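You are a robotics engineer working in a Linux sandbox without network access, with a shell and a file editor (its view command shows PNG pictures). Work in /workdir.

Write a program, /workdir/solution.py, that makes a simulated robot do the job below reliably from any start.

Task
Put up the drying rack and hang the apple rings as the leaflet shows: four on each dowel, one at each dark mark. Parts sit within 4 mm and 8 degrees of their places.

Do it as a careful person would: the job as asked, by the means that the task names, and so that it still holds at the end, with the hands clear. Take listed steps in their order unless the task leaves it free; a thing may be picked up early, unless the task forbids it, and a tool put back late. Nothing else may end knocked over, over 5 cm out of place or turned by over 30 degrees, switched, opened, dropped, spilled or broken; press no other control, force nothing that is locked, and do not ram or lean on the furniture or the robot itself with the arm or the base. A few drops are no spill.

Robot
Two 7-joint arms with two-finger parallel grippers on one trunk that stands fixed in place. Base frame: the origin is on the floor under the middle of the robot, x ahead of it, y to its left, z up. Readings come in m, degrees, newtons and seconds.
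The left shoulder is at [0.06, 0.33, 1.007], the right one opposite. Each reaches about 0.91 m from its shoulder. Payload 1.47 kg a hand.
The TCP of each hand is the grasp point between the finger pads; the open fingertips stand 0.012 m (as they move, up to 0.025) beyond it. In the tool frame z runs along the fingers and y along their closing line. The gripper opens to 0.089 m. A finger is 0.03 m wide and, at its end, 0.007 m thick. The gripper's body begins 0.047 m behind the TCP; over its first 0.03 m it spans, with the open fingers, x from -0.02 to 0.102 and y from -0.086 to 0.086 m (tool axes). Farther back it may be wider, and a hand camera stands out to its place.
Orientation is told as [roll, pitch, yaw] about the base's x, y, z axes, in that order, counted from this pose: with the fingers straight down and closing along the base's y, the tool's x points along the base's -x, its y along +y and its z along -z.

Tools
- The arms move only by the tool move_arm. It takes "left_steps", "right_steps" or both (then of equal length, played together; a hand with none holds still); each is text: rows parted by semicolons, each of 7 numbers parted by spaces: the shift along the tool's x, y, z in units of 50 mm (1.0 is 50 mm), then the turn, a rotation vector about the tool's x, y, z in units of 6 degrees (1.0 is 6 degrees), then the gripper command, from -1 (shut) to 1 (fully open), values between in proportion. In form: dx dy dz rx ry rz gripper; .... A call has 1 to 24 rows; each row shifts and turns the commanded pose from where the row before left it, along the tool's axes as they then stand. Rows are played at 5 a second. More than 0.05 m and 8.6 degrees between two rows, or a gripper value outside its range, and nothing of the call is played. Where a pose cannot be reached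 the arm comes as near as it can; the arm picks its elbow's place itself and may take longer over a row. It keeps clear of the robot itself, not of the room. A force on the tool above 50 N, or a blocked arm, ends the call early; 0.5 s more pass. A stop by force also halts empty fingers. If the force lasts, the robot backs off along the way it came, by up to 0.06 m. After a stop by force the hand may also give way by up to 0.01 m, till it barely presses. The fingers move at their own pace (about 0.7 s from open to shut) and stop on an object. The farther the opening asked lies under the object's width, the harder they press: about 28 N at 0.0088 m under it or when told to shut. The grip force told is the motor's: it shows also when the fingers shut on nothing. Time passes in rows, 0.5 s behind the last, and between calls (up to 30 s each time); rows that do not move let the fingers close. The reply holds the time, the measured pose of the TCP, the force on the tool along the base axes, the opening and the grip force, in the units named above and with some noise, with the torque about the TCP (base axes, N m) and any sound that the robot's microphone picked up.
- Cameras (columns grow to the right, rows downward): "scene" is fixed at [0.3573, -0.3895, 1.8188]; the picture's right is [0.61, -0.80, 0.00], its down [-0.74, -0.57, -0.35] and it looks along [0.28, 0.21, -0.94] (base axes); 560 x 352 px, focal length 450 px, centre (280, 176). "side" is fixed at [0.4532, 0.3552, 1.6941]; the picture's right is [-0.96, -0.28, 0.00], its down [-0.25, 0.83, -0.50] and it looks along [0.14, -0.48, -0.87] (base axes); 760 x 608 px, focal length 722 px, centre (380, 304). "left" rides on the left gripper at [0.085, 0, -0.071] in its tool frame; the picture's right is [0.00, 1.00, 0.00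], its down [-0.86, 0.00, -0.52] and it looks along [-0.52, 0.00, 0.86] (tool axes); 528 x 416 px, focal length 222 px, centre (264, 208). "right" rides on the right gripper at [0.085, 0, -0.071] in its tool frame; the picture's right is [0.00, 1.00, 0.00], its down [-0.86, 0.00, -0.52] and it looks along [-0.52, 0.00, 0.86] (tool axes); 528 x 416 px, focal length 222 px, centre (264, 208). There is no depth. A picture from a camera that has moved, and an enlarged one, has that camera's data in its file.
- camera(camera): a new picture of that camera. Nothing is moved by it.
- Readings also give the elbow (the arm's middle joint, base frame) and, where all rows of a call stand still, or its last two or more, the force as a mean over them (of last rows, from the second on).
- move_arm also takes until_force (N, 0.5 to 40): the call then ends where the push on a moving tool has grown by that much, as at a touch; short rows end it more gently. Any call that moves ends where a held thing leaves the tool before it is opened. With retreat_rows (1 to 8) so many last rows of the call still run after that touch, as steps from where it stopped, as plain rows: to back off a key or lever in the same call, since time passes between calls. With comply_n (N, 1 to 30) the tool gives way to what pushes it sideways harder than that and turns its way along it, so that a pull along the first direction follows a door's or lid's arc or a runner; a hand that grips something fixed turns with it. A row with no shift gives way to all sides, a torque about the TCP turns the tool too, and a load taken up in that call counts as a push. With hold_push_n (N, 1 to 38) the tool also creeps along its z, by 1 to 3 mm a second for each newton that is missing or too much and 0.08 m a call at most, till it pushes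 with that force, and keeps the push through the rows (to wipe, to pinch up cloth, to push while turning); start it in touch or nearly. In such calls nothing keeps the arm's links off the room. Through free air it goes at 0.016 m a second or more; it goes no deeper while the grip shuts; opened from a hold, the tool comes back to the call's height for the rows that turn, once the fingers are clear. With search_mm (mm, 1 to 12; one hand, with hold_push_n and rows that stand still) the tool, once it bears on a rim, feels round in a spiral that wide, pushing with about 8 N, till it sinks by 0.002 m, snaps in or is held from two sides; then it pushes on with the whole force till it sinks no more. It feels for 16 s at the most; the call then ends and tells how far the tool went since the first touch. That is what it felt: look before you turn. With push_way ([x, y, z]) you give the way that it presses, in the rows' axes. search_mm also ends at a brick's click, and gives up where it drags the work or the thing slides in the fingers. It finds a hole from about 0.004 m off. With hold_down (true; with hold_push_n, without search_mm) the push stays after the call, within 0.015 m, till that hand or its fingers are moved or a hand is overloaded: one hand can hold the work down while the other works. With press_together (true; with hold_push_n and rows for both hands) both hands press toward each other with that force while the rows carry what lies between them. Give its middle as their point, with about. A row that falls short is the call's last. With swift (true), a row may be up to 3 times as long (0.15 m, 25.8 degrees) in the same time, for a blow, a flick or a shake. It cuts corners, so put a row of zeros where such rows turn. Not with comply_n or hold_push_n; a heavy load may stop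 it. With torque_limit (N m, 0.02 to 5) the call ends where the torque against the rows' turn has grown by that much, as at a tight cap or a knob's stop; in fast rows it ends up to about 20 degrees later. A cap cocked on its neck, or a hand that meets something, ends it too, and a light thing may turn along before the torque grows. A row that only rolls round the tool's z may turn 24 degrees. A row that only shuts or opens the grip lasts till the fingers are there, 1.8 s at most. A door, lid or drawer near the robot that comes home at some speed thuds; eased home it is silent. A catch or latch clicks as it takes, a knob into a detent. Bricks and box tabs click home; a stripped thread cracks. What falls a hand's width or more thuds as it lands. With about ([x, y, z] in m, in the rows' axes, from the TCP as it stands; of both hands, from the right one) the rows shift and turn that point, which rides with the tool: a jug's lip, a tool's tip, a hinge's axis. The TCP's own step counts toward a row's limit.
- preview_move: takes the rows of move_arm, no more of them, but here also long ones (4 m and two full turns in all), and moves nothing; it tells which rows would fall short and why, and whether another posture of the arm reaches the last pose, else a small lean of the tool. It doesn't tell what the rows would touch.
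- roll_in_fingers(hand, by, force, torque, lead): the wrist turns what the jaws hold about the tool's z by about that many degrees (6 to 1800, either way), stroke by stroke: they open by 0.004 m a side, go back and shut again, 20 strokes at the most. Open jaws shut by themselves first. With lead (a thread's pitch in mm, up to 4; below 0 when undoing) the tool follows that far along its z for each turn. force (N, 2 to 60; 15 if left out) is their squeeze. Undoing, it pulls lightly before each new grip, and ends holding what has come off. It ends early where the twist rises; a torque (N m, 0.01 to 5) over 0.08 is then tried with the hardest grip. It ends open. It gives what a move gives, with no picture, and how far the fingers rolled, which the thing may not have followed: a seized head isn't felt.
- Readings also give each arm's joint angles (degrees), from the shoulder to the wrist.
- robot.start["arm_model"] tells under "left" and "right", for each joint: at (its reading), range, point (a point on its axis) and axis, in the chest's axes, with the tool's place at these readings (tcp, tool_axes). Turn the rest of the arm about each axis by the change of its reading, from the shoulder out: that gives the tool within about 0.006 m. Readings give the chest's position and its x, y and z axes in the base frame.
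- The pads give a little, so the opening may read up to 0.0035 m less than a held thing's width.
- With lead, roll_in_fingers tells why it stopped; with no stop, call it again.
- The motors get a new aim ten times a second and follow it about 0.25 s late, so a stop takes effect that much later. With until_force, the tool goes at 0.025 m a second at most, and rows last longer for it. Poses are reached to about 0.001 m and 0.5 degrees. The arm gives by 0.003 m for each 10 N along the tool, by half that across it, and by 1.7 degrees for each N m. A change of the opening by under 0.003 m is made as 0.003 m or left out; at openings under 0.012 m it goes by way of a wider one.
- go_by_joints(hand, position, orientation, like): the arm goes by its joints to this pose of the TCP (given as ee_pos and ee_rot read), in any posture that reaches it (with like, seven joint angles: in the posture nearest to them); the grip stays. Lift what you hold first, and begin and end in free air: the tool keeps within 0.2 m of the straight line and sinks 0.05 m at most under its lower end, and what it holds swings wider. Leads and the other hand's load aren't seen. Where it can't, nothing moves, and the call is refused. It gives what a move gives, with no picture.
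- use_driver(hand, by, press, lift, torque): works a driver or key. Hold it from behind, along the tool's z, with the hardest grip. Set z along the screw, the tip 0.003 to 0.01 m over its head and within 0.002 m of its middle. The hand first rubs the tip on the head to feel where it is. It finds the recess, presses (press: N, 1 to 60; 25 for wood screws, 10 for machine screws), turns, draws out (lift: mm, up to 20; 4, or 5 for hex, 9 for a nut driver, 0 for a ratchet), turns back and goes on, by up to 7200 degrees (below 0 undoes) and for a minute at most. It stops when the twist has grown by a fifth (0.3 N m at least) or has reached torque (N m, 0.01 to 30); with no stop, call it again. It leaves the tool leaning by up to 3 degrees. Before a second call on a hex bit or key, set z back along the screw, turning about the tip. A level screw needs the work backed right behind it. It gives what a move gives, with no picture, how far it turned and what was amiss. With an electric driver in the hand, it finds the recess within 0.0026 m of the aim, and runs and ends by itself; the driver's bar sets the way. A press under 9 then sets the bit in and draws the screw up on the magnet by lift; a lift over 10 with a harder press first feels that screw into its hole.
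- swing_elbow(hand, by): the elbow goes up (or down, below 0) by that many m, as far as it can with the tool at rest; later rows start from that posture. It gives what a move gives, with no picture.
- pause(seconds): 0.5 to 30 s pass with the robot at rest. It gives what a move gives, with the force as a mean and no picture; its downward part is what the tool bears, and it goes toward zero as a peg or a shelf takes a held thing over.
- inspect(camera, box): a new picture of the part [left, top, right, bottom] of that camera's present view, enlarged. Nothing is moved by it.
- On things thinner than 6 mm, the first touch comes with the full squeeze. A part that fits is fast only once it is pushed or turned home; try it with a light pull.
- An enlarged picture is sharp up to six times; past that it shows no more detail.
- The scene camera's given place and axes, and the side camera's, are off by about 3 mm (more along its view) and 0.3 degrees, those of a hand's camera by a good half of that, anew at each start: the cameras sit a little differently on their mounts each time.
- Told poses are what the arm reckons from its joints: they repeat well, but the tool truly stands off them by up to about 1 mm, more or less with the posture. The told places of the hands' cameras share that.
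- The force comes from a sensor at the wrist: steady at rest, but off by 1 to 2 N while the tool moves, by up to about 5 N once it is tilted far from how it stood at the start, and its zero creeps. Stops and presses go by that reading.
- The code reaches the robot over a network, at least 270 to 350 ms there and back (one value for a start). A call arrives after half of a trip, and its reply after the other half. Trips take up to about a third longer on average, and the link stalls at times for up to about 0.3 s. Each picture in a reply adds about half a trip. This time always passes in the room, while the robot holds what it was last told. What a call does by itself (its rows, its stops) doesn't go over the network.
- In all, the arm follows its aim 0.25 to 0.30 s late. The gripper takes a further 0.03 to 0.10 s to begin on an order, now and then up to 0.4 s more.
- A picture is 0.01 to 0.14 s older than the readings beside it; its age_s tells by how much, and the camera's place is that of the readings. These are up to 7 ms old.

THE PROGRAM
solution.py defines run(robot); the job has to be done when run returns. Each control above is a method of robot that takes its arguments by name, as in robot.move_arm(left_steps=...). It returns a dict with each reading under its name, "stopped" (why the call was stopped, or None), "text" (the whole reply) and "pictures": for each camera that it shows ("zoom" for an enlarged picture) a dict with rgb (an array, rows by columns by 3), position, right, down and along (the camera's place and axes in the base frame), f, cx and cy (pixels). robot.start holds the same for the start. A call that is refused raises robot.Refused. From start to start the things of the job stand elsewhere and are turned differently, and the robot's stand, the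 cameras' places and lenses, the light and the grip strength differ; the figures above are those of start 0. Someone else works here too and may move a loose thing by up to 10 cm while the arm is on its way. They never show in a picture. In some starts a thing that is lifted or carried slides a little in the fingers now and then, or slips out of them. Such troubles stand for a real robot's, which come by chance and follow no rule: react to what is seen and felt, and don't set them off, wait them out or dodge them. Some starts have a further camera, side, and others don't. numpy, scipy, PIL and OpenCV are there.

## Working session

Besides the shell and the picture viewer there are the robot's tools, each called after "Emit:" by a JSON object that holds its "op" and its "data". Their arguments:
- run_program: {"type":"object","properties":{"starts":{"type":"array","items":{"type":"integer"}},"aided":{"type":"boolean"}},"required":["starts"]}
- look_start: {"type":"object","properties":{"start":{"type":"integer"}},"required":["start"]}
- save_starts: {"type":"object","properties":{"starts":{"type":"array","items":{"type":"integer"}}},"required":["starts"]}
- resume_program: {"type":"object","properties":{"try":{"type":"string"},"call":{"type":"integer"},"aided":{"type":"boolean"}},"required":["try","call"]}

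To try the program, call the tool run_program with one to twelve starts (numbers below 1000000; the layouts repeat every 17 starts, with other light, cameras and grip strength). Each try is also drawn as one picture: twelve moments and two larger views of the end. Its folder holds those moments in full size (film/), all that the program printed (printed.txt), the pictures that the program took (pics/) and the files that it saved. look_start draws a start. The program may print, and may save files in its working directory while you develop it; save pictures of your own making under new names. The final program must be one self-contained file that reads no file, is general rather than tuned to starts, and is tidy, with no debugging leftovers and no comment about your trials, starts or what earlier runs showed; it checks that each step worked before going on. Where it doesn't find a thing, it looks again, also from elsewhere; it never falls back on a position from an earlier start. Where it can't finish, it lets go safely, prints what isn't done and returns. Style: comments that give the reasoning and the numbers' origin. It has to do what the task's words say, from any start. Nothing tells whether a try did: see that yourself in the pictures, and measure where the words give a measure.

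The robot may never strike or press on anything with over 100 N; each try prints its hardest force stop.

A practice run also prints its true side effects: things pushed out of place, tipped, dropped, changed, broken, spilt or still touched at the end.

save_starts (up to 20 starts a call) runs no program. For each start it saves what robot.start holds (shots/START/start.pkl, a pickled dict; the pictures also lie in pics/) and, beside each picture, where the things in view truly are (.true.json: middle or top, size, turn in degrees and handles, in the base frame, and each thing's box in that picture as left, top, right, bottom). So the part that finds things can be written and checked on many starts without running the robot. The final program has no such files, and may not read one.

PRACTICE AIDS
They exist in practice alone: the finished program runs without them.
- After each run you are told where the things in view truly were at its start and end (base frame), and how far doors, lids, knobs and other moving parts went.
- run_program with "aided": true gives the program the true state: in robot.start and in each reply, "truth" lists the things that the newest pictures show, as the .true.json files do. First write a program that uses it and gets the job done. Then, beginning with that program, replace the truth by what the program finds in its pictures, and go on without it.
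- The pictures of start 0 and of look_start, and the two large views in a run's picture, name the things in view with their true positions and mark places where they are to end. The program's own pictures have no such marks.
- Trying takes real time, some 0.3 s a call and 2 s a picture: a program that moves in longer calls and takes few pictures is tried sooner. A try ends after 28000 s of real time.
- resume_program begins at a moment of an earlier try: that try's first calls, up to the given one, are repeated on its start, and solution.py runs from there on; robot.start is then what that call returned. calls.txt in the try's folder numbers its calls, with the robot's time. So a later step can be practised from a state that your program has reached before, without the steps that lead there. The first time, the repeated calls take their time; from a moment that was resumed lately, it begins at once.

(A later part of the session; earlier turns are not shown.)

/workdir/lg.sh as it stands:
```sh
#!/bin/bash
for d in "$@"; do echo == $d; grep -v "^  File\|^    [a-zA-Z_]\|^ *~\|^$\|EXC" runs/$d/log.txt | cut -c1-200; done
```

Emit:
{"op": "run_program", "data": {"starts": [51,52,53,54,55,56], "aided": true}}

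```text
start 51: the program ran to its end; ended at 809 s after 487 calls; force stops 0; side effects: none; picture: runs/025_start51/film.png
truly, at the start (base frame, m): drying rack base middle [0.724, -0.151, 0.76], turned -91.0 degrees; forked post middle [0.556, 0.164, 0.793], turned -115.0 degrees; forked post middle [0.563, 0.091, 0.793], turned -80.0 degrees; forked post middle [0.573, -0.338, 0.793], turned -98.0 degrees; forked post middle [0.554, -0.383, 0.793], turned -68.0 degrees; wooden dowel middle [0.564, -0.121, 0.768], turned -87.0 degrees; apple ring middle [0.646, 0.199, 0.76], turned -86.0 degrees; apple ring middle [0.643, 0.067, 0.76], turned -61.0 degrees; apple ring middle [0.814, 0.162, 0.758], turned -103.0 degrees; apple ring middle [0.756, 0.072, 0.76], turned -90.0 degrees; wooden dowel middle [0.608, -0.119, 0.768], turned -87.0 degrees; apple ring middle [0.644, -0.404, 0.76], turned -86.0 degrees; apple ring middle [0.627, -0.545, 0.759], turned 53.0 degrees; apple ring middle [0.75, -0.375, 0.76], turned 108.0 degrees; apple ring middle [0.731, -0.515, 0.76], turned 143.0 degrees; dowel rest middle [0.586, -0.12, 0.759], turned -87.0 degrees
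truly, at the end (base frame, m): drying rack base middle [0.726, -0.151, 0.76], turned -90.0 degrees; forked post middle [0.687, -0.045, 0.798], turned -90.0 degrees; forked post middle [0.763, -0.046, 0.798], turned -90.0 degrees; forked post middle [0.688, -0.256, 0.798], turned -90.0 degrees; forked post middle [0.764, -0.256, 0.798], turned -90.0 degrees; wooden dowel middle [0.688, -0.151, 0.833], turned -90.0 degrees; apple ring middle [0.765, -0.09, 0.827], turned 0.0 degrees; apple ring middle [0.766, -0.172, 0.827], turned 1.0 degrees; apple ring middle [0.765, -0.131, 0.827], turned 0.0 degrees; apple ring middle [0.766, -0.215, 0.827], turned 0.0 degrees; wooden dowel middle [0.764, -0.151, 0.833], turned -90.0 degrees; apple ring middle [0.689, -0.131, 0.827], turned -177.0 degrees; apple ring middle [0.688, -0.216, 0.827], turned 0.0 degrees; apple ring middle [0.688, -0.089, 0.827], turned 4.0 degrees; apple ring middle [0.688, -0.174, 0.827], turned 0.0 degrees; small blue board middle [0.692, -0.445, 0.753], turned -86.0 degrees
truly, parts that move: white tart box lid flap turns from 90 (shut) to 0 (open) degrees: 0 at the start, 0 to 0 on the way, 0 at the end
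  126 TROUBLE the left arm fell short @ step set_post insert move
  229 TROUBLE the right arm was stopped: stopped in row 2 (right hand): it sank and bears again, or is held from two sid

start 52: the program ran to its end; ended at 714 s after 362 calls; force stops 0; side effects: none; picture: runs/025_start52/film.png
truly, at the start (base frame, m): drying rack base middle [0.723, -0.055, 0.76], turned -90.0 degrees; forked post middle [0.531, 0.135, 0.793], turned -66.0 degrees; forked post middle [0.538, 0.079, 0.793], turned -108.0 degrees; forked post middle [0.566, -0.262, 0.793], turned -93.0 degrees; forked post middle [0.531, -0.286, 0.793], turned -77.0 degrees; wooden dowel middle [0.548, -0.075, 0.768], turned -97.0 degrees; apple ring middle [0.665, 0.306, 0.759], turned 99.0 degrees; apple ring middle [0.657, 0.178, 0.76], turned 82.0 degrees; apple ring middle [0.925, 0.257, 0.754], turned -155.0 degrees; apple ring middle [0.76, 0.144, 0.76], turned -101.0 degrees; wooden dowel middle [0.592, -0.08, 0.768], turned -97.0 degrees; apple ring middle [0.649, -0.289, 0.76], turned -41.0 degrees; apple ring middle [0.636, -0.39, 0.76], turned -70.0 degrees; apple ring middle [0.764, -0.294, 0.76], turned -92.0 degrees; apple ring middle [0.788, -0.372, 0.76], turned 9.0 degrees; small blue board middle [0.707, 0.2, 0.753], turned -99.0 degrees
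truly, at the end (base frame, m): drying rack base middle [0.722, -0.056, 0.76], turned -90.0 degrees; forked post middle [0.683, 0.048, 0.798], turned -90.0 degrees; forked post middle [0.76, 0.049, 0.798], turned -90.0 degrees; forked post middle [0.685, -0.162, 0.799], turned -90.0 degrees; forked post middle [0.761, -0.161, 0.798], turned -90.0 degrees; wooden dowel middle [0.548, -0.075, 0.768], turned -97.0 degrees; apple ring middle [0.665, 0.306, 0.759], turned 99.0 degrees; apple ring middle [0.657, 0.178, 0.76], turned 82.0 degrees; apple ring middle [0.925, 0.257, 0.754], turned -155.0 degrees; apple ring middle [0.76, 0.144, 0.76], turned -101.0 degrees; wooden dowel middle [0.592, -0.08, 0.768], turned -97.0 degrees; apple ring middle [0.649, -0.289, 0.76], turned -41.0 degrees; apple ring middle [0.636, -0.39, 0.76], turned -70.0 degrees; apple ring middle [0.764, -0.294, 0.76], turned -92.0 degrees; apple ring middle [0.788, -0.372, 0.76], turned 9.0 degrees; small blue board middle [0.707, 0.2, 0.753], turned -99.0 degrees
st fetch
  523 TROUBLE no post can be taken @ step set_post fetch
  618 TROUBLE no post can be taken @ step set_post fetch
  710 TROUBLE no post can be taken @ step set_post fetch
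not done: a far post is missing; a far post is missing; a near post is missing; a near post is missing; the far dowel is

start 53: the program ran to its end; ended at 1328 s after 433 calls; force stops 0; side effects: none; picture: runs/025_start53/film.png
truly, at the start (base frame, m): drying rack base middle [0.716, -0.035, 0.76], turned -91.0 degrees; forked post middle [0.548, 0.199, 0.793], turned -58.0 degrees; forked post middle [0.542, 0.156, 0.793], turned -70.0 degrees; forked post middle [0.536, -0.186, 0.793], turned -94.0 degrees; forked post middle [0.536, -0.281, 0.793], turned -72.0 degrees; wooden dowel middle [0.555, -0.005, 0.768], turned -90.0 degrees; apple ring middle [0.638, 0.297, 0.76], turned -56.0 degrees; apple ring middle [0.66, 0.203, 0.76], turned -97.0 degrees; apple ring middle [0.823, 0.266, 0.758], turned 98.0 degrees; apple ring middle [0.748, 0.192, 0.76], turned -97.0 degrees; wooden dowel middle [0.599, -0.004, 0.768], turned -90.0 degrees; apple ring middle [0.663, -0.272, 0.76], turned -72.0 degrees; apple ring middle [0.645, -0.386, 0.76], turned -80.0 degrees; apple ring middle [0.774, -0.278, 0.76], turned -65.0 degrees; apple ring middle [0.75, -0.415, 0.76], turned -164.0 degrees; small blue board middle [0.71, -0.338, 0.753], turned -83.0 degrees
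truly, at the end (base frame, m): drying rack base middle [0.717, -0.036, 0.76], turned -91.0 degrees; forked post middle [0.681, 0.07, 0.798], turned -91.0 degrees; forked post middle [0.757, 0.069, 0.798], turned -90.0 degrees; forked post middle [0.754, -0.141, 0.798], turned -91.0 degrees; forked post middle [0.619, 0.136, 0.759], turned 155.0 degrees; wooden dowel middle [0.555, -0.005, 0.768], turned -90.0 degrees; apple ring middle [0.638, 0.297, 0.76], turned -56.0 degrees; apple ring middle [0.66, 0.203, 0.76], turned -97.0 degrees; apple ring middle [0.823, 0.266, 0.758], turned 97.0 degrees; apple ring middle [0.748, 0.192, 0.76], turned -97.0 degrees; wooden dowel middle [0.599, -0.004, 0.768], turned -90.0 degrees; apple ring middle [0.663, -0.272, 0.76], turned -72.0 degrees; apple ring middle [0.645, -0.386, 0.76], turned -80.0 degrees; apple ring middle [0.774, -0.278, 0.76], turned -65.0 degrees; apple ring middle [0.75, -0.415, 0.76], turned -164.0 degrees; small blue board middle [0.71, -0.338, 0.753], turned -83.0 degrees
st fetch
 1030 TROUBLE no post can be taken @ step set_post fetch
 1185 TROUBLE no post can be taken @ step set_post fetch
 1322 TROUBLE no post can be taken @ step set_post fetch
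not done: a far post is missing; a far post is missing; a near post is missing; a near post is missing; the far dowel is

start 54: the program ran to its end; ended at 557 s after 355 calls; force stops 0; side effects: none; picture: runs/025_start54/film.png
truly, at the start (base frame, m): drying rack base middle [0.727, -0.106, 0.76], turned -84.0 degrees; forked post middle [0.523, 0.082, 0.793], turned -80.0 degrees; forked post middle [0.575, 0.064, 0.793], turned -61.0 degrees; forked post middle [0.584, -0.323, 0.793], turned -107.0 degrees; forked post middle [0.564, -0.267, 0.793], turned -125.0 degrees; wooden dowel middle [0.556, -0.104, 0.768], turned -96.0 degrees; apple ring middle [0.654, 0.207, 0.76], turned -79.0 degrees; apple ring middle [0.65, 0.117, 0.76], turned 84.0 degrees; apple ring middle [0.781, 0.267, 0.76], turned 29.0 degrees; apple ring middle [0.758, 0.136, 0.76], turned -79.0 degrees; wooden dowel middle [0.6, -0.108, 0.768], turned -96.0 degrees; apple ring middle [0.655, -0.334, 0.76], turned -53.0 degrees; apple ring middle [0.705, -0.432, 0.76], turned -164.0 degrees; apple ring middle [0.755, -0.302, 0.76], turned -89.0 degrees; apple ring middle [0.916, -0.425, 0.754], turned -8.0 degrees; small blue board middle [0.711, -0.348, 0.753], turned -89.0 degrees
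truly, at the end (base frame, m): drying rack base middle [0.728, -0.107, 0.76], turned -84.0 degrees; forked post middle [0.754, 0.002, 0.798], turned -83.0 degrees; forked post middle [0.679, -0.007, 0.798], turned -84.0 degrees; forked post middle [0.701, -0.215, 0.798], turned -84.0 degrees; forked post middle [0.777, -0.209, 0.799], turned -84.0 degrees; wooden dowel middle [0.556, -0.104, 0.768], turned -96.0 degrees; apple ring middle [0.783, -0.152, 0.796], turned 38.0 degrees; apple ring middle [0.787, -0.183, 0.797], turned -152.0 degrees; apple ring middle [0.78, -0.138, 0.798], turned 172.0 degrees; apple ring middle [0.786, -0.164, 0.794], turned 45.0 degrees; wooden dowel middle [0.777, -0.126, 0.805], turned -79.0 degrees; apple ring middle [0.655, -0.334, 0.76], turned -53.0 degrees; apple ring middle [0.705, -0.432, 0.76], turned -164.0 degrees; apple ring middle [0.755, -0.302, 0.76], turned -89.0 degrees; apple ring middle [0.916, -0.425, 0.754], turned -8.0 degrees; dowel rest middle [0.577, -0.106, 0.759], turned -96.0 degrees
  503 TROUBLE the dowel sits badly in the fingers @ step work_on_row present
  524 TROUBLE the dowel sits badly in the fingers @ step work_on_row present
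  539 TROUBLE the dowel sits badly in the fingers @ finish present
not done: the far dowel is not in its forks; the near dowel is not in its forks

start 55: the program ran to its end; ended at 901 s after 556 calls; force stops 0; side effects: none; picture: runs/025_start55/film.png
truly, at the start (base frame, m): drying rack base middle [0.722, -0.052, 0.76], turned -88.0 degrees; forked post middle [0.551, 0.205, 0.793], turned -111.0 degrees; forked post middle [0.55, 0.164, 0.793], turned -82.0 degrees; forked post middle [0.542, -0.241, 0.793], turned -60.0 degrees; forked post middle [0.578, -0.337, 0.793], turned -108.0 degrees; wooden dowel middle [0.55, -0.037, 0.768], turned -89.0 degrees; apple ring middle [0.645, 0.326, 0.76], turned 79.0 degrees; apple ring middle [0.649, 0.201, 0.76], turned -103.0 degrees; apple ring middle [0.757, 0.294, 0.76], turned 20.0 degrees; apple ring middle [0.738, 0.156, 0.76], turned 86.0 degrees; wooden dowel middle [0.594, -0.036, 0.768], turned -89.0 degrees; apple ring middle [0.657, -0.249, 0.76], turned -87.0 degrees; apple ring middle [0.598, -0.437, 0.754], turned -22.0 degrees; apple ring middle [0.746, -0.244, 0.76], turned -87.0 degrees; apple ring middle [0.827, -0.406, 0.754], turned -21.0 degrees; dowel rest middle [0.571, -0.037, 0.759], turned -89.0 degrees
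truly, at the end (base frame, m): drying rack base middle [0.722, -0.052, 0.76], turned -88.0 degrees; forked post middle [0.681, 0.052, 0.798], turned -88.0 degrees; forked post middle [0.757, 0.055, 0.798], turned -88.0 degrees; forked post middle [0.763, -0.155, 0.798], turned -88.0 degrees; forked post middle [0.688, -0.158, 0.798], turned -88.0 degrees; wooden dowel middle [0.684, -0.036, 0.833], turned -88.0 degrees; apple ring middle [0.757, 0.013, 0.827], turned -178.0 degrees; apple ring middle [0.759, -0.073, 0.827], turned 2.0 degrees; apple ring middle [0.759, -0.029, 0.827], turned -178.0 degrees; apple ring middle [0.761, -0.114, 0.827], turned -178.0 degrees; wooden dowel middle [0.759, -0.05, 0.833], turned -88.0 degrees; apple ring middle [0.684, -0.018, 0.827], turned -173.0 degrees; apple ring middle [0.598, -0.437, 0.754], turned -22.0 degrees; apple ring middle [0.682, 0.029, 0.827], turned 167.0 degrees; apple ring middle [0.827, -0.406, 0.754], turned -21.0 degrees; dowel rest middle [0.573, -0.037, 0.759], turned -89.0 degrees
thing outside); the c
  853 TROUBLE the right arm was stopped: stopped (right hand): the arm was blocked (forearm on something outside); the c
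  873 TROUBLE the right arm was stopped: stopped (right hand): the arm was blocked (forearm on something outside); the c
not done: the near dowel lacks rings

start 56: the program ran to its end; ended at 621 s after 382 calls; force stops 0; side effects: none; picture: runs/025_start56/film.png
truly, at the start (base frame, m): drying rack base middle [0.737, -0.09, 0.76], turned -88.0 degrees; forked post middle [0.538, 0.174, 0.793], turned -115.0 degrees; forked post middle [0.545, 0.098, 0.793], turned -102.0 degrees; forked post middle [0.547, -0.265, 0.793], turned -97.0 degrees; forked post middle [0.565, -0.365, 0.793], turned -69.0 degrees; wooden dowel middle [0.567, -0.09, 0.768], turned -86.0 degrees; apple ring middle [0.643, 0.235, 0.76], turned -158.0 degrees; apple ring middle [0.656, 0.118, 0.76], turned -46.0 degrees; apple ring middle [0.79, 0.284, 0.759], turned 18.0 degrees; apple ring middle [0.76, 0.193, 0.76], turned 6.0 degrees; wooden dowel middle [0.611, -0.086, 0.768], turned -86.0 degrees; apple ring middle [0.626, -0.301, 0.76], turned -89.0 degrees; apple ring middle [0.656, -0.462, 0.76], turned -108.0 degrees; apple ring middle [0.745, -0.307, 0.76], turned -79.0 degrees; apple ring middle [0.795, -0.43, 0.76], turned -29.0 degrees; dowel rest middle [0.588, -0.088, 0.759], turned -86.0 degrees
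truly, at the end (base frame, m): drying rack base middle [0.737, -0.09, 0.76], turned -88.0 degrees; forked post middle [0.695, 0.013, 0.798], turned -88.0 degrees; forked post middle [0.772, 0.016, 0.799], turned -88.0 degrees; forked post middle [0.779, -0.194, 0.798], turned -88.0 degrees; forked post middle [0.702, -0.196, 0.798], turned -89.0 degrees; wooden dowel middle [0.567, -0.09, 0.768], turned -86.0 degrees; apple ring middle [0.775, -0.078, 0.827], turned -1.0 degrees; apple ring middle [0.779, -0.156, 0.827], turned 2.0 degrees; apple ring middle [0.774, -0.033, 0.827], turned 170.0 degrees; apple ring middle [0.777, -0.115, 0.827], turned 4.0 degrees; wooden dowel middle [0.776, -0.095, 0.833], turned -88.0 degrees; apple ring middle [0.626, -0.301, 0.76], turned -89.0 degrees; apple ring middle [0.656, -0.462, 0.76], turned -108.0 degrees; apple ring middle [0.745, -0.307, 0.76], turned -79.0 degrees; apple ring middle [0.795, -0.43, 0.76], turned -29.0 degrees; dowel rest middle [0.588, -0.088, 0.759], turned -86.0 degrees
s @ step work_on_row
  574 TROUBLE the dowel does not go into the forks @ step work_on_row
  595 TROUBLE the right arm fell short @ step work_on_row move
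  602 TROUBLE the dowel sits badly in the fingers @ finish present
not done: the far dowel is not in its forks; the near dowel is not in its forks
```

```bash
cd /workdir
./lg.sh 025_start51 | head -90
```

```text
== 025_start51
    8   calibrate left True [84.1 -0.1 -66.5]
   15   calibrate right True [84.2 1.3 -73.8]
   15   stock 0 2 missing ['Post', 'Dowel', 'Ring', 'Mat'] gone []
   15 > survey list
   34   stock 1 8 missing [] gone []
   34 > set_post 1 1
   44   m0 look_closely s Post ok 0.85 68 moved [-0.0 0.5 0.3] 3.2 err [0.2 0.1 0.3] true -80.0 0 axis [0.0 0.0 90.0]
   44   m1 look_closely s Post ok 0.85 68 moved [-0.0 -0.0 0.0] 0.0 err [0.2 0.1 0.0] true -80.0 0 axis [0.0 0.0 90.0]
   47   guarded True went [-0.7 -0.2 -23.3] left [0.5 0.4 0.6] dF [0.1 0.1 -0.2] T [-4.0 3.0 0.0]
   50   grasp True 0.018 28.1 J [33.0 17.0 -5.0 126.0 -68.0 21.0 99.0]
   51 > insert left 1 1
   57   m2 insert m Post ok 0.85 45 moved [-0.3 0.1 0.1] 0.1 err [-0.7 -0.3 -0.8] true -91.0 0 axis [-0.3 0.0 89.7]
   57   m3 find_base_again m Base ok 0.95 53 moved [-0.5 -1.5 0.3] 0.2 err [0.4 -0.2 0.3] true -91.0 0 axis [0.4 89.6 0.0]
   66   guarded False went [0.3 0.2 -19.7] left [0.3 0.2 -5.8] dF [0.0 0.2 0.8] T [-3.0 5.0 -1.0] J [27.0 57.0 6.0 63.0 -40.0 35.0 57.0]
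   70   m4 insert m Post ok 0.78 57 moved [-0.2 0.0 -0.0] 0.3 err [-1.1 0.6 -0.8] true -91.0 0 axis [0.1 0.2 89.7]
   70 > set_post -1 1
   78   m5 look_closely s Post ok 0.85 61 moved [0.4 0.4 0.2] 2.2 err [-0.4 0.1 0.2] true -115.0 0 axis [0.0 0.0 90.0]
   78   m6 look_closely s Post ok 0.85 61 moved [-0.0 0.0 0.0] 0.0 err [-0.4 0.1 0.0] true -115.0 0 axis [0.0 0.0 90.0]
   83   guarded True went [0.0 0.5 -22.6] left [0.4 -0.2 0.4] dF [-0.1 0.4 0.0] T [-4.0 5.0 -4.0]
   85   grasp True 0.018 27.8 J [21.0 16.0 -11.0 147.0 -28.0 -27.0 16.0]
   86 > insert left -1 1
   91   hop left True [66.0 31.0 -34.0 122.0 30.0 -6.0 -1.0] [-0.0 -1.0 -1.0 1.0 -8.0 -0.0 7.0]
   93   m7 insert m Post ok 0.80 39 moved [-0.6 0.0 -0.1] 0.4 err [-1.1 -0.3 -0.4] true -90.0 1 axis [0.5 -0.1 89.5]
   93   m8 find_base_again m Base ok 0.96 24 moved [0.2 -0.0 -0.4] 0.3 err [0.6 -0.2 -0.1] true -91.0 0 axis [0.1 89.9 0.0]
   98   guarded False went [-0.1 -0.3 -4.7] left [0.1 0.7 -21.2] dF [-0.1 -0.2 0.9] T [-5.0 6.0 -1.0] J [68.0 50.0 -41.0 95.0 4.0 11.0 44.0]
  100   m9 insert m Post ok 0.81 39 moved [-0.0 -0.0 -0.1] 0.1 err [-0.9 -0.2 -0.3] true -90.0 0 axis [0.3 -0.1 89.7]
  100   m10 find_base_again m Base ok 0.95 23 moved [-0.1 0.1 0.3] 0.1 err [0.5 -0.1 0.1] true -91.0 0 axis [0.3 89.7 0.0]
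  104   guarded False went [-0.4 0.6 -6.7] left [0.2 -0.9 -19.2] dF [0.1 -0.1 -0.3] T [-5.0 7.0 -1.0] J [68.0 50.0 -42.0 95.0 4.0 11.0 44.0]
  126 TROUBLE the left arm fell short @ step set_post insert move
the left arm fell short
  126 > recover
  131   guarded True went [0.8 -0.2 50.0] left [-0.8 0.2 0.0] dF [0.0 0.1 0.1] T [-6.0 5.0 -3.0]
  131 > survey list
  146   stock 2 8 missing [] gone []
  146 > set_post 1 -1
  154   m11 look_closely s Post ok 0.82 74 moved [-0.6 -0.8 0.8] 5.1 err [-0.8 0.1 0.8] true -68.0 0 axis [0.0 0.0 90.0]
  154   m12 look_closely s Post ok 0.80 74 moved [-0.2 -0.0 0.1] 0.1 err [-1.0 0.1 0.1] true -68.0 0 axis [0.0 0.0 90.0]
  158   guarded True went [-0.7 0.1 -21.5] left [0.1 -0.3 -0.6] dF [0.2 -0.2 -0.2] T [8.0 -5.0 3.0]
  160   grasp True 0.018 27.7 J [-6.0 8.0 0.0 139.0 57.0 15.0 -81.0]
  161 > insert right 1 -1
  167   m13 insert m Post ok 0.89 49 moved [0.0 -0.2 0.6] 0.6 err [-1.4 0.9 1.0] true -90.0 1 axis [-0.8 0.2 89.2]
  167   m14 find_base_again m Base ok 0.79 67 moved [-1.2 0.2 1.5] 0.3 err [-0.7 0.8 1.7] true -90.0 0 axis [0.1 89.9 0.0]
  175   guarded False went [-0.7 -0.6 -8.2] left [0.1 -0.0 -18.1] dF [-0.2 0.1 0.2] T [5.0 -8.0 3.0] J [23.0 38.0 -19.0 95.0 20.0 21.0 -6.0]
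  177   m15 insert m Post ok 0.90 49 moved [0.1 0.0 0.4] 0.1 err [-1.4 1.3 0.3] true -90.0 1 axis [0.2 -0.1 89.7]
  177   m16 find_base_again m Base ok 0.89 74 moved [0.4 0.3 0.6] 0.0 err [-0.3 1.1 2.3] true -90.0 0 axis [0.1 89.9 0.0]
  186   guarded False went [-0.4 -1.0 -22.0] left [-0.2 0.7 -4.7] dF [-0.5 0.0 0.4] T [7.0 -7.0 4.0] J [23.0 40.0 -19.0 95.0 20.0 20.0 -5.0]
  190   m17 insert m Post ok 0.76 63 moved [0.1 -0.1 0.0] 0.1 err [-1.4 1.0 1.3] true -90.0 0 axis [-0.0 -0.1 89.9]
  190 > set_post -1 -1
  196   m18 look_closely s Post ok 0.94 60 moved [-1.0 1.5 0.9] 2.1 err [-0.9 1.5 0.9] true -98.0 0 axis [0.0 0.0 90.0]
  196   m19 look_closely s Post ok 0.91 47 moved [-0.2 0.0 0.1] 0.0 err [-1.1 1.6 0.1] true -98.0 0 axis [0.0 0.0 90.0]
  200   guarded True went [1.0 1.0 -21.6] left [-0.5 -0.3 0.0] dF [0.0 0.2 -0.3] T [2.0 -7.0 2.0]
  201   grasp True 0.018 27.7 J [-0.0 15.0 9.0 149.0 28.0 -28.0 -14.0]
  203 > insert right -1 -1
  207   m20 insert m Post ok 0.91 27 moved [-0.4 0.0 0.8] 0.6 err [-2.0 1.1 0.2] true -90.0 1 axis [0.8 0.2 89.2]
  207   m21 find_base_again m Base ok 0.96 17 moved [-0.1 -0.1 0.0] 0.2 err [-0.4 1.0 2.3] true -90.0 0 axis [-0.1 89.9 0.0]
  216   guarded False went [-0.4 0.2 -7.4] left [0.5 -0.1 -18.5] dF [-0.2 0.0 0.3] T [7.0 -5.0 6.0] J [17.0 27.0 -1.0 122.0 45.0 -14.0 -32.0]
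  217   m22 insert m Post ok 0.92 18 moved [0.0 0.0 0.7] 0.2 err [-1.8 0.5 1.2] true -90.0 0 axis [0.4 0.0 89.6]
  217   m23 find_base_again m Base ok 0.96 16 moved [0.2 0.1 -0.0] 0.0 err [-0.2 1.1 2.3] true -90.0 0 axis [-0.1 89.9 0.0]
  225   guarded False went [0.1 0.5 -5.8] left [0.1 -0.5 -19.4] dF [0.0 -0.2 0.0] T [5.0 -6.0 7.0] J [16.0 27.0 -0.0 122.0 45.0 -15.0 -32.0]
  229 TROUBLE the right arm was stopped: stopped in row 2 (right hand): it sank and bears again, or is held from two sides; the commanded pose is now the measured one @ set_post insert feel_down check
the right arm was stopped: stopped in row 2 (right hand): it sank and bears again, or is held from two sides; the commanded pose is now the measured one
  229 > recover
  234   guarded True went [0.4 0.5 49.9] left [-0.4 -0.5 0.1] dF [0.0 0.4 0.0] T [3.0 -2.0 3.0]
  234 > survey list
  256   stock 3 8 missing [] gone []
  256 > take_dowel right 1
  266   m24 look_closely s Dowel ok 0.93 107 moved [0.3 -0.8 2.1] 0.1 err [0.6 0.0 2.1] true -87.0 11 axis [-3.4 86.6 -0.0]
  266   m25 look_closely s Dowel ok 0.77 107 moved [0.2 0.5 0.2] 0.0 err [0.7 0.5 0.2] true -87.0 11 axis [-3.4 86.6 -0.0]
  270   guarded True went [0.0 -0.5 -23.0] left [0.2 0.4 0.8] dF [0.0 0.0 -0.2] T [-2.0 3.0 0.0]
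  272   grasp True 0.0081 27.8 J [9.0 54.0 -20.0 74.0 -133.0 -56.0 55.0]
  282 > take_ring left 1 -0.063
  291   m26 look_closely s Ring ok 0.97 150 moved [-0.0 -0.8 -0.9] 0.2 err [-1.2 -0.3 -0.4] true -90.0 0 axis [0.2 -0.1 89.8]
  291   m27 look_closely s Ring ok 0.97 150 moved [-0.1 0.0 -0.2] 1.7 err [-1.3 -0.3 0.3] true -90.0 0 axis [1.4 -1.0 88.3]
  298   guarded True went [0.3 1.0 -20.7] left [-0.2 -0.6 -0.9] dF [-0.1 -0.1 0.0] T [-1.0 12.0 -3.0]
  298 ! left stopped in row 2 (left hand): the held thing left the tool; the commanded pose is now the measured one
  303   grasp True 0.0551 2.8 J [27.0 55.0 -3.0 99.0 14.0 -31.0 -4.0]
  307 > thread left 1 -0.063
  313   hop left True [-14.0 51.0 34.0 107.0 -19.0 -16.0 94.0] [-1.0 1.0 5.0 1.0 15.0 0.0 -16.0]
  316   m28 thread m Ring ok 0.89 130 moved [0.9 0.0 -0.6] 1.3 err [-0.5 -0.4 0.8] true -2.0 86 axis [-0.5 86.9 3.0]
  316   m29 present m Dowel ok 0.87 73 moved [-1.2 -0.3 1.8] 0.4 err [-1.2 -0.1 1.2] true -90.0 53 axis [-0.5 89.3 0.5]
  330   m30 look_at_hung_ring m Ring ok 0.73 125 moved [1.2 -2.4 -0.9] 8.9 err [-0.0 0.2 0.3] true -10.0 91 axis [8.2 81.7 -1.0]
  330   m31 present m Dowel ok 0.86 150 moved [0.9 0.5 -0.5] 0.3 err [-1.0 1.1 0.8] true -90.0 53 axis [-0.9 89.1 0.1]
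  332 > take_ring left 1 -0.021
  344   m32 look_closely s Ring ok 0.96 150 moved [0.2 -0.1 -0.5] 1.6 err [-0.4 -0.2 0.0] true -61.0 0 axis [0.7 -1.4 88.4]
  344   m33 look_closely s Ring ok 0.96 150 moved [-0.0 0.0 -0.1] 3.2 err [-0.4 -0.1 0.4] true -61.0 0 axis [0.7 -3.2 86.8]
  349   guarded True went [0.3 -0.9 -22.1] left [-0.0 0.4 0.2] dF [-0.2 0.0 0.1] T [0.0 14.0 -2.0]
  350   grasp True 0.0551 2.5 J [35.0 42.0 -3.0 121.0 27.0 -34.0 -11.0]
  354 > thread left 1 -0.021
  357   hop left True [9.0 44.0 16.0 106.0 10.0 -14.0 32.0] [-2.0 1.0 7.0 -2.0 21.0 -0.0 -22.0]
```

```bash
cd /workdir; ./lg.sh 025_start52 | head -70; ./lg.sh 025_start53 | head -80
```

```text
== 025_start52
    8   calibrate left True [85.6 -2.0 -71.2]
   15   calibrate right True [85.0 0.8 -68.2]
   15   stock 0 2 missing ['Post', 'Dowel', 'Ring', 'Mat'] gone []
   15 > survey list
   22   hop left True [40.0 1.0 -0.0 116.0 -35.0 40.0 63.0] [-14.0 -0.0 14.0 0.0 -0.0 0.0 0.0]
   33   stock 1 8 missing [] gone []
   33 > set_post 1 1
   44   m0 look_closely s Post ok 0.81 76 moved [-0.2 -1.5 -0.7] 2.6 err [-1.8 0.7 -0.7] true -108.0 0 axis [0.0 0.0 90.0]
   44   m1 look_closely s Post ok 0.80 76 moved [0.1 -0.0 -0.1] 0.1 err [-1.7 0.7 -0.1] true -108.0 0 axis [0.0 0.0 90.0]
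   48   guarded True went [0.5 1.3 -22.6] left [-0.2 -1.0 0.3] dF [-0.1 -0.3 -0.2] T [4.0 -2.0 3.0]
   53   grasp True 0.018 28.2 J [30.0 14.0 -6.0 136.0 -32.0 4.0 39.0]
   54 > insert left 1 1
   59   m2 insert m Post ok 0.87 50 moved [-0.3 -0.0 -0.3] 0.1 err [-1.0 -0.2 -0.9] true -90.0 1 axis [-0.4 0.4 89.5]
   59   m3 find_base_again m Base ok 0.96 77 moved [0.2 -1.1 -0.1] 0.3 err [-2.0 -0.0 -0.1] true -90.0 0 axis [-0.1 89.9 0.0]
   69   guarded False went [0.4 -1.1 -19.6] left [0.0 0.3 -5.4] dF [0.1 0.7 0.3] T [2.0 3.0 0.0] J [26.0 48.0 -3.0 78.0 -17.0 30.0 37.0]
   73   m4 insert m Post ok 0.76 62 moved [-0.2 -0.2 -0.5] 0.6 err [-1.3 -0.2 -1.6] true -90.0 0 axis [0.1 0.0 89.8]
   73 > set_post -1 1
   79   m5 look_closely s Post ok 0.78 80 moved [0.1 -1.0 -0.5] 3.8 err [-1.9 0.3 -0.5] true -66.0 0 axis [0.0 0.0 90.0]
   79   m6 look_closely s Post ok 0.78 80 moved [0.1 0.0 -0.1] 0.0 err [-1.8 0.3 -0.1] true -66.0 0 axis [0.0 0.0 90.0]
   83   guarded True went [-0.3 0.8 -22.3] left [0.4 -0.1 0.5] dF [-0.4 -0.2 -0.2] T [12.0 -7.0 3.0]
   85   grasp True 0.018 28.5 J [29.0 12.0 -3.0 130.0 -34.0 28.0 80.0]
   86 > insert left -1 1
   90   m7 insert m Post ok 0.83 55 moved [-0.2 -0.1 -0.1] 0.1 err [-1.9 -0.1 -1.6] true -90.0 0 axis [0.2 0.1 89.8]
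   90   m8 find_base_again m Base ok 0.87 32 moved [0.7 -0.5 0.0] 0.4 err [-1.4 -0.5 -0.0] true -90.0 0 axis [-0.4 89.6 0.0]
  100   guarded False went [-0.6 0.2 -20.6] left [-0.3 0.0 -5.7] dF [0.2 0.6 1.3] T [1.0 4.0 0.0] J [22.0 37.0 5.0 92.0 -22.0 33.0 42.0]
  103   m9 insert m Post ok 0.75 67 moved [-0.7 -0.1 -0.3] 0.5 err [-1.8 0.0 -0.4] true -90.0 0 axis [0.3 -0.2 89.6]
  103 > set_post 1 -1
  114   m10 look_closely s Post ok 0.77 76 moved [1.2 -1.5 0.2] 1.4 err [-1.1 -0.2 0.2] true -77.0 0 axis [0.0 0.0 90.0]
  114   m11 look_closely s Post ok 0.77 76 moved [-0.0 -0.0 0.0] 0.0 err [-1.1 -0.2 0.0] true -77.0 0 axis [0.0 0.0 90.0]
  118   guarded True went [-0.3 -0.6 -20.9] left [0.1 0.5 -0.4] dF [0.0 0.1 -0.1] T [3.0 5.0 0.0]
  119   grasp True 0.018 28.6 J [10.0 4.0 2.0 147.0 50.0 0.0 -51.0]
  121 > insert right 1 -1
  128   m12 insert m Post ok 0.89 50 moved [0.6 0.5 0.5] 0.3 err [-0.3 -0.3 -0.3] true -90.0 0 axis [-0.2 0.1 89.8]
  128   m13 find_base_again m Base ok 0.94 75 moved [1.6 1.1 0.8] 0.2 err [0.3 0.6 0.8] true -90.0 0 axis [-0.2 89.8 0.0]
  137   guarded False went [0.3 -0.3 -7.1] left [-0.1 -0.1 -18.1] dF [-0.3 -0.5 -0.4] T [0.0 4.0 1.0] J [21.0 40.0 -8.0 90.0 -6.0 23.0 21.0]
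  138   m14 insert m Post ok 0.88 50 moved [-0.0 0.1 0.2] 0.1 err [-1.0 0.5 -0.2] true -90.0 1 axis [0.2 -0.4 89.5]
  138   m15 find_base_again m Base ok 0.89 76 moved [0.4 0.3 0.5] 0.2 err [0.7 0.9 1.3] true -90.0 0 axis [-0.0 90.0 0.0]
  147   guarded False went [0.3 -0.2 -6.8] left [-0.1 -0.0 -18.5] dF [-0.7 -0.3 0.4] T [3.0 13.0 1.0] J [21.0 40.0 -8.0 90.0 -6.0 23.0 21.0]
  151 TROUBLE the right arm was stopped: stopped in row 2 (right hand): it sank and bears again, or is held from two sides; the commanded pose is now the measured one @ set_post insert feel_down check
the right arm was stopped: stopped in row 2 (right hand): it sank and bears again, or is held from two sides; the commanded pose is now the measured one
  151 > recover
  157   guarded True went [-0.4 -0.2 50.4] left [0.4 0.2 -0.4] dF [-0.1 0.0 -0.3] T [4.0 2.0 0.0]
  157 > survey list
  167   hop left True [40.0 1.0 -0.0 117.0 -35.0 40.0 63.0] [-10.0 0.0 10.0 -0.0 0.0 0.0 -0.0]
  173   hop right True [6.0 3.0 -0.0 118.0 -8.0 25.0 12.0] [-9.0 -0.0 9.0 0.0 -1.0 0.0 0.0]
  179   stock 2 8 missing [] gone []
  179 > set_post -1 -1
  187   m16 look_closely s Post ok 0.92 61 moved [0.9 -1.0 0.3] 0.8 err [-0.5 0.4 0.3] true -93.0 0 axis [0.0 0.0 90.0]
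  187   m17 look_closely s Post ok 0.92 61 moved [-0.0 -0.0 0.0] 0.0 err [-0.5 0.4 0.0] true -93.0 0 axis [0.0 0.0 90.0]
  192   guarded True went [-0.3 -1.5 -22.8] left [-0.1 1.0 0.2] dF [0.1 0.1 0.2] T [5.0 3.0 1.0]
  195   grasp True 0.018 27.4 J [11.0 16.0 8.0 148.0 35.0 -29.0 -16.0]
  196 > insert right -1 -1
  202   m18 insert m Post ok 0.84 40 moved [-0.7 -0.0 0.3] 1.4 err [-1.6 -0.7 -0.3] true -90.0 1 axis [1.2 -0.1 88.8]
  202   m19 find_base_again m Base ok 0.73 27 moved [-0.1 -0.9 -0.5] 0.1 err [-1.0 0.4 0.8] true -89.0 0 axis [-0.3 89.7 0.0]
  207   guarded False went [0.3 -0.2 -6.9] left [-0.0 0.1 -19.0] dF [0.2 -0.3 0.4] T [5.0 4.0 2.0] J [47.0 33.0 -24.0 118.0 46.0 -10.0 -17.0]
  208   m20 insert m Post ok 0.85 27 moved [0.0 0.0 0.3] 0.1 err [-1.4 -0.1 -0.4] true -90.0 1 axis [0.0 0.0 90.0]
  208   m21 find_base_again m Base ok 0.96 24 moved [0.9 0.3 0.4] 0.1 err [-0.1 0.8 1.1] true -89.0 0 axis [-0.4 89.6 0.0]
  218   guarded False went [0.1 0.0 -7.1] left [0.2 0.5 -19.2] dF [-0.3 -0.3 -0.2] T [7.0 1.0 4.0] J [47.0 33.0 -25.0 118.0 45.0 -10.0 -17.0]
  225 TROUBLE the right arm was stopped: stopped in row 2 (right hand): it sank and bears again, or is held from two sides; the commanded pose is now the measured one @ set_post insert feel_down check
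the right arm was stopped: stopped in row 2 (right hand): it sank and bears again, or is held from two sides; the commanded pose is now the measured one
  225 > recover
  231   guarded True went [0.2 -1.1 50.7] left [-0.2 1.1 -0.7] dF [-0.1 -0.1 0.1] T [7.0 3.0 3.0]
  231 > survey list
  240   hop left True [40.0 1.0 -0.0 116.0 -35.0 40.0 63.0] [-11.0 -0.0 11.0 0.0 -0.0 0.0 0.0]
  247   hop right True [6.0 3.0 -0.0 118.0 -8.0 25.0 12.0] [-9.0 -0.0 9.0 0.0 -1.0 0.0 1.0]
  254   stock 3 8 missing ['Post'] gone [('Post', '[683.5 -162.7 798.3]'), ('Post', '[682.8 49.0 796.7]')]
  254     thing Base old [719.4 -55.4 761.1] z [0.0 0.0 1.0] err [-2.6 0.6 1.1] -90.0 0
  254     thing Ring old [756.7 143.7 762.5] z [0.0 0.1 1.0] err [-3.3 -0.3 2.5] -101.0 0
  281   stock 4 14 missing ['Post'] gone [('Post', '[759.7 -161.2 800.2]')]
== 025_start53
    6   calibrate left True [83.5 1.1 -69.5]
   12   calibrate right True [85.6 0.8 -72.5]
   12   stock 0 2 missing ['Post', 'Dowel', 'Ring', 'Mat'] gone []
   12 > survey list
   19   hop left True [39.0 -2.0 0.0 120.0 -35.0 39.0 62.0] [-17.0 0.0 17.0 -0.0 1.0 0.0 -1.0]
   31   stock 1 8 missing ['Dowel'] gone []
   31     thing Post new [558.8 22.5 768.0] z [0.0 -1.0 -0.0] err [16.8 -133.5 -25.0] -70.0 0
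   31     thing Ring new [774.5 -278.2 754.5] z [-0.0 -0.0 1.0] err [0.5 -0.2 -5.5] -65.0 0
   80   stock 2 14 missing ['Dowel'] gone []
   80     thing Post old [559.6 19.1 760.0] z [-0.0 1.0 -0.0] err [17.6 -136.9 -33.0] -70.0 0
   80     thing Ring old [774.1 -278.0 760.5] z [-0.0 -0.0 1.0] err [0.1 -0.0 0.5] -65.0 0
  118   hop left True [17.0 -1.0 0.0 134.0 -37.0 17.0 51.0] [-10.0 -0.0 10.0 0.0 0.0 -0.0 -0.0]
  129   hop right True [8.0 -5.0 1.0 139.0 -27.0 12.0 34.0] [-8.0 -0.0 8.0 0.0 3.0 0.0 -2.0]
  132   stock 3 20 missing ['Dowel'] gone []
  132     thing Post old [559.5 20.7 759.6] z [0.0 -1.0 -0.0] err [17.5 -135.3 -33.4] -70.0 0
  132 > set_post 1 1
  171   m0 look_closely s Post ok 0.82 75 moved [0.6 -0.1 -0.4] 1.7 err [-1.3 0.9 -0.4] true -70.0 0 axis [0.0 0.0 90.0]
  171   m1 look_closely s Post ok 0.82 75 moved [0.1 0.0 -0.1] 0.0 err [-1.2 0.9 -0.1] true -70.0 0 axis [0.0 0.0 90.0]
  174   guarded True went [-0.5 -0.5 -22.4] left [0.4 0.1 0.6] dF [0.4 0.4 0.2] T [-14.0 8.0 -6.0]
  176   grasp True 0.0181 27.7 J [21.0 11.0 2.0 133.0 -54.0 24.0 91.0]
  177 > insert left 1 1
  182   m2 insert m Post ok 0.87 50 moved [-0.2 -0.2 -0.2] 0.0 err [-0.4 1.8 -1.0] true -90.0 0 axis [-0.0 -0.3 89.7]
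  182   m3 find_base_again m Base ok 0.95 77 moved [1.0 0.6 -0.1] 0.1 err [-0.1 1.1 -0.1] true -91.0 0 axis [0.7 89.3 0.0]
  192   guarded False went [0.7 -0.8 -20.0] left [-0.6 0.1 -5.7] dF [-0.3 -0.2 1.0] T [-8.0 1.0 -5.0] J [16.0 46.0 8.0 81.0 -31.0 30.0 44.0]
  195   m4 insert m Post ok 0.70 63 moved [0.1 -0.1 -0.6] 0.4 err [-0.8 1.5 -1.7] true -90.0 0 axis [0.3 -0.2 89.7]
  195 > set_post -1 1
  202   m5 look_closely s Post ok 0.78 79 moved [0.4 0.1 -0.5] 3.1 err [-0.8 1.0 -0.5] true -58.0 0 axis [0.0 0.0 90.0]
  202   m6 look_closely s Post ok 0.78 79 moved [0.1 0.1 -0.1] 0.0 err [-0.7 1.0 -0.1] true -58.0 0 axis [0.0 0.0 90.0]
  206   guarded True went [0.1 0.2 -23.7] left [-0.2 0.1 1.4] dF [0.5 0.2 -0.2] T [-8.0 7.0 -1.0]
  212   grasp True 0.0181 28.4 J [16.0 11.0 2.0 130.0 -35.0 29.0 81.0]
  213 > insert left -1 1
  218   m7 insert m Post ok 0.84 55 moved [-0.5 -0.2 -0.2] 0.1 err [-0.3 1.5 -0.6] true -91.0 0 axis [-0.3 -0.1 89.7]
  218   m8 find_base_again m Base ok 0.87 34 moved [1.3 0.3 -0.2] 0.3 err [0.2 1.3 -0.3] true -91.0 0 axis [0.3 89.7 0.0]
  228   guarded False went [0.3 0.5 -19.8] left [-0.1 0.2 -6.0] dF [-0.7 -0.1 1.6] T [-5.0 7.0 -2.0] J [17.0 35.0 8.0 96.0 -25.0 32.0 42.0]
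  231   m9 insert m Post ok 0.76 68 moved [0.0 0.0 -0.2] 0.2 err [-1.2 1.6 -0.5] true -91.0 0 axis [0.1 -0.1 89.9]
  231 > set_post 1 -1
  240   m10 look_closely s Post ok 0.79 75 moved [0.3 0.0 0.1] 2.7 err [-1.2 -0.3 0.1] true -94.0 0 axis [0.0 0.0 90.0]
  240   m11 look_closely s Post ok 0.79 75 moved [-0.0 -0.0 0.0] 0.0 err [-1.2 -0.3 0.0] true -94.0 0 axis [0.0 0.0 90.0]
  244   guarded True went [-1.0 0.8 -22.0] left [0.4 -0.4 0.0] dF [-0.2 0.2 0.2] T [2.0 -2.0 1.0]
  246   grasp True 0.0181 28.0 J [14.0 8.0 -1.0 140.0 -57.0 10.0 72.0]
  247 > insert right 1 -1
  252   m12 insert m Post ok 0.83 50 moved [0.1 -0.1 0.2] 0.1 err [-0.3 0.2 0.1] true -91.0 0 axis [-0.2 -0.1 89.8]
  252   m13 find_base_again m Base ok 0.94 71 moved [-0.5 -1.7 0.8] 0.7 err [-0.3 -0.4 0.5] true -91.0 0 axis [1.0 89.0 0.0]
  261   guarded False went [0.1 0.3 -19.8] left [-0.2 -0.1 -5.9] dF [0.3 0.1 0.4] T [1.0 2.0 0.0] J [10.0 41.0 7.0 90.0 -29.0 24.0 39.0]
  265   m14 insert m Post ok 0.69 63 moved [0.0 -0.2 -0.1] 0.3 err [-1.2 -0.2 0.4] true -91.0 0 axis [0.2 0.1 89.8]
  265 > set_post -1 -1
  265 > fetch right type function
  268 TROUBLE no post can be taken @ step set_post fetch
no post can be taken
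  268 > recover
  268 > survey list
  274   hop left True [38.0 -3.0 1.0 120.0 -35.0 39.0 62.0] [-14.0 -0.0 14.0 0.0 1.0 -0.0 -1.0]
  286   stock 4 8 missing ['Dowel'] gone [('Post', '[679.8 71.6 797.5]')]
  286     thing Post old [559.9 19.1 759.6] z [-0.0 1.0 -0.0] err [-121.1 -50.9 -38.4] -91.0 0
  286     thing Post new [603.8 17.8 760.5] z [0.0 -1.0 0.0] err [-77.2 -52.2 -37.5] -91.0 0
  336   stock 5 14 missing ['Post', 'Dowel'] gone [('Post', '[603.8 17.8 760.5]')]
  336     thing Post old [559.9 18.8 759.6] z [-0.0 1.0 -0.0] err [-121.1 -51.2 -38.4] -91.0 0
  373   hop left True [18.0 -1.0 0.0 134.0 -37.0 17.0 51.0] [-10.0 -0.0 11.0 0.0 1.0 -0.0 -1.0]
  387   stock 6 20 missing ['Post', 'Dowel'] gone [('Post', '[756.7 70.2 795.4]')]
  387     thing Post old [559.9 18.8 759.5] z [-0.0 1.0 0.0] err [-121.1 -51.2 -38.5] -91.0 0
  387 > set_post 1 1
  421 > fetch left type function
  421 TROUBLE no post can be taken @ step set_post fetch
no post can be taken
  421 > recover
  421 > survey list
  426   hop left True [39.0 -2.0 0.0 120.0 -35.0 39.0 62.0] [-14.0 0.0 14.0 -0.0 1.0 -0.0 -0.0]
  439   stock 7 8 missing ['Dowel'] gone []
  439     thing Post old [559.5 20.1 759.7] z [0.0 -1.0 0.0] err [-121.5 -49.9 -38.3] -91.0 0
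  439     thing Post new [535.2 -281.8 793.0] z [0.0 0.0 1.0] err [-0.8 -0.8 0.0] -72.0 0
  439     thing Post new [548.8 -83.8 760.2] z [-0.0 1.0 -0.0] err [12.8 197.2 -32.8] -72.0 0
  488   stock 8 14 missing ['Post', 'Dowel'] gone [('Post', '[535.2 -281.8 793.0]'), ('Post', '[548.8 -83.8 760.2]')]
  488     thing Post old [559.5 20.7 759.8] z [0.0 -1.0 0.0] err [-121.5 -49.3 -38.2] -91.0 0
  488     thing Ring old [774.2 -278.3 754.5] z [-0.0 0.0 1.0] err [0.2 -0.3 -5.5] -65.0 0
  526   hop left True [18.0 -1.0 0.0 134.0 -37.0 17.0 51.0] [-10.0 -0.0 10.0 0.0 1.0 -0.0 -0.0]
  540   stock 9 20 missing ['Post', 'Dowel'] gone []
  540     thing Post old [559.7 19.1 759.8] z [-0.0 1.0 -0.0] err [-121.3 -50.9 -38.2] -91.0 0
  540     thing Ring old [774.2 -277.8 760.5] z [-0.0 0.0 1.0] err [0.2 0.2 0.5] -65.0 0
  540     thing Post new [535.3 -281.7 793.0] z [0.0 0.0 1.0] err [-0.7 -0.7 0.0] -72.0 0
```

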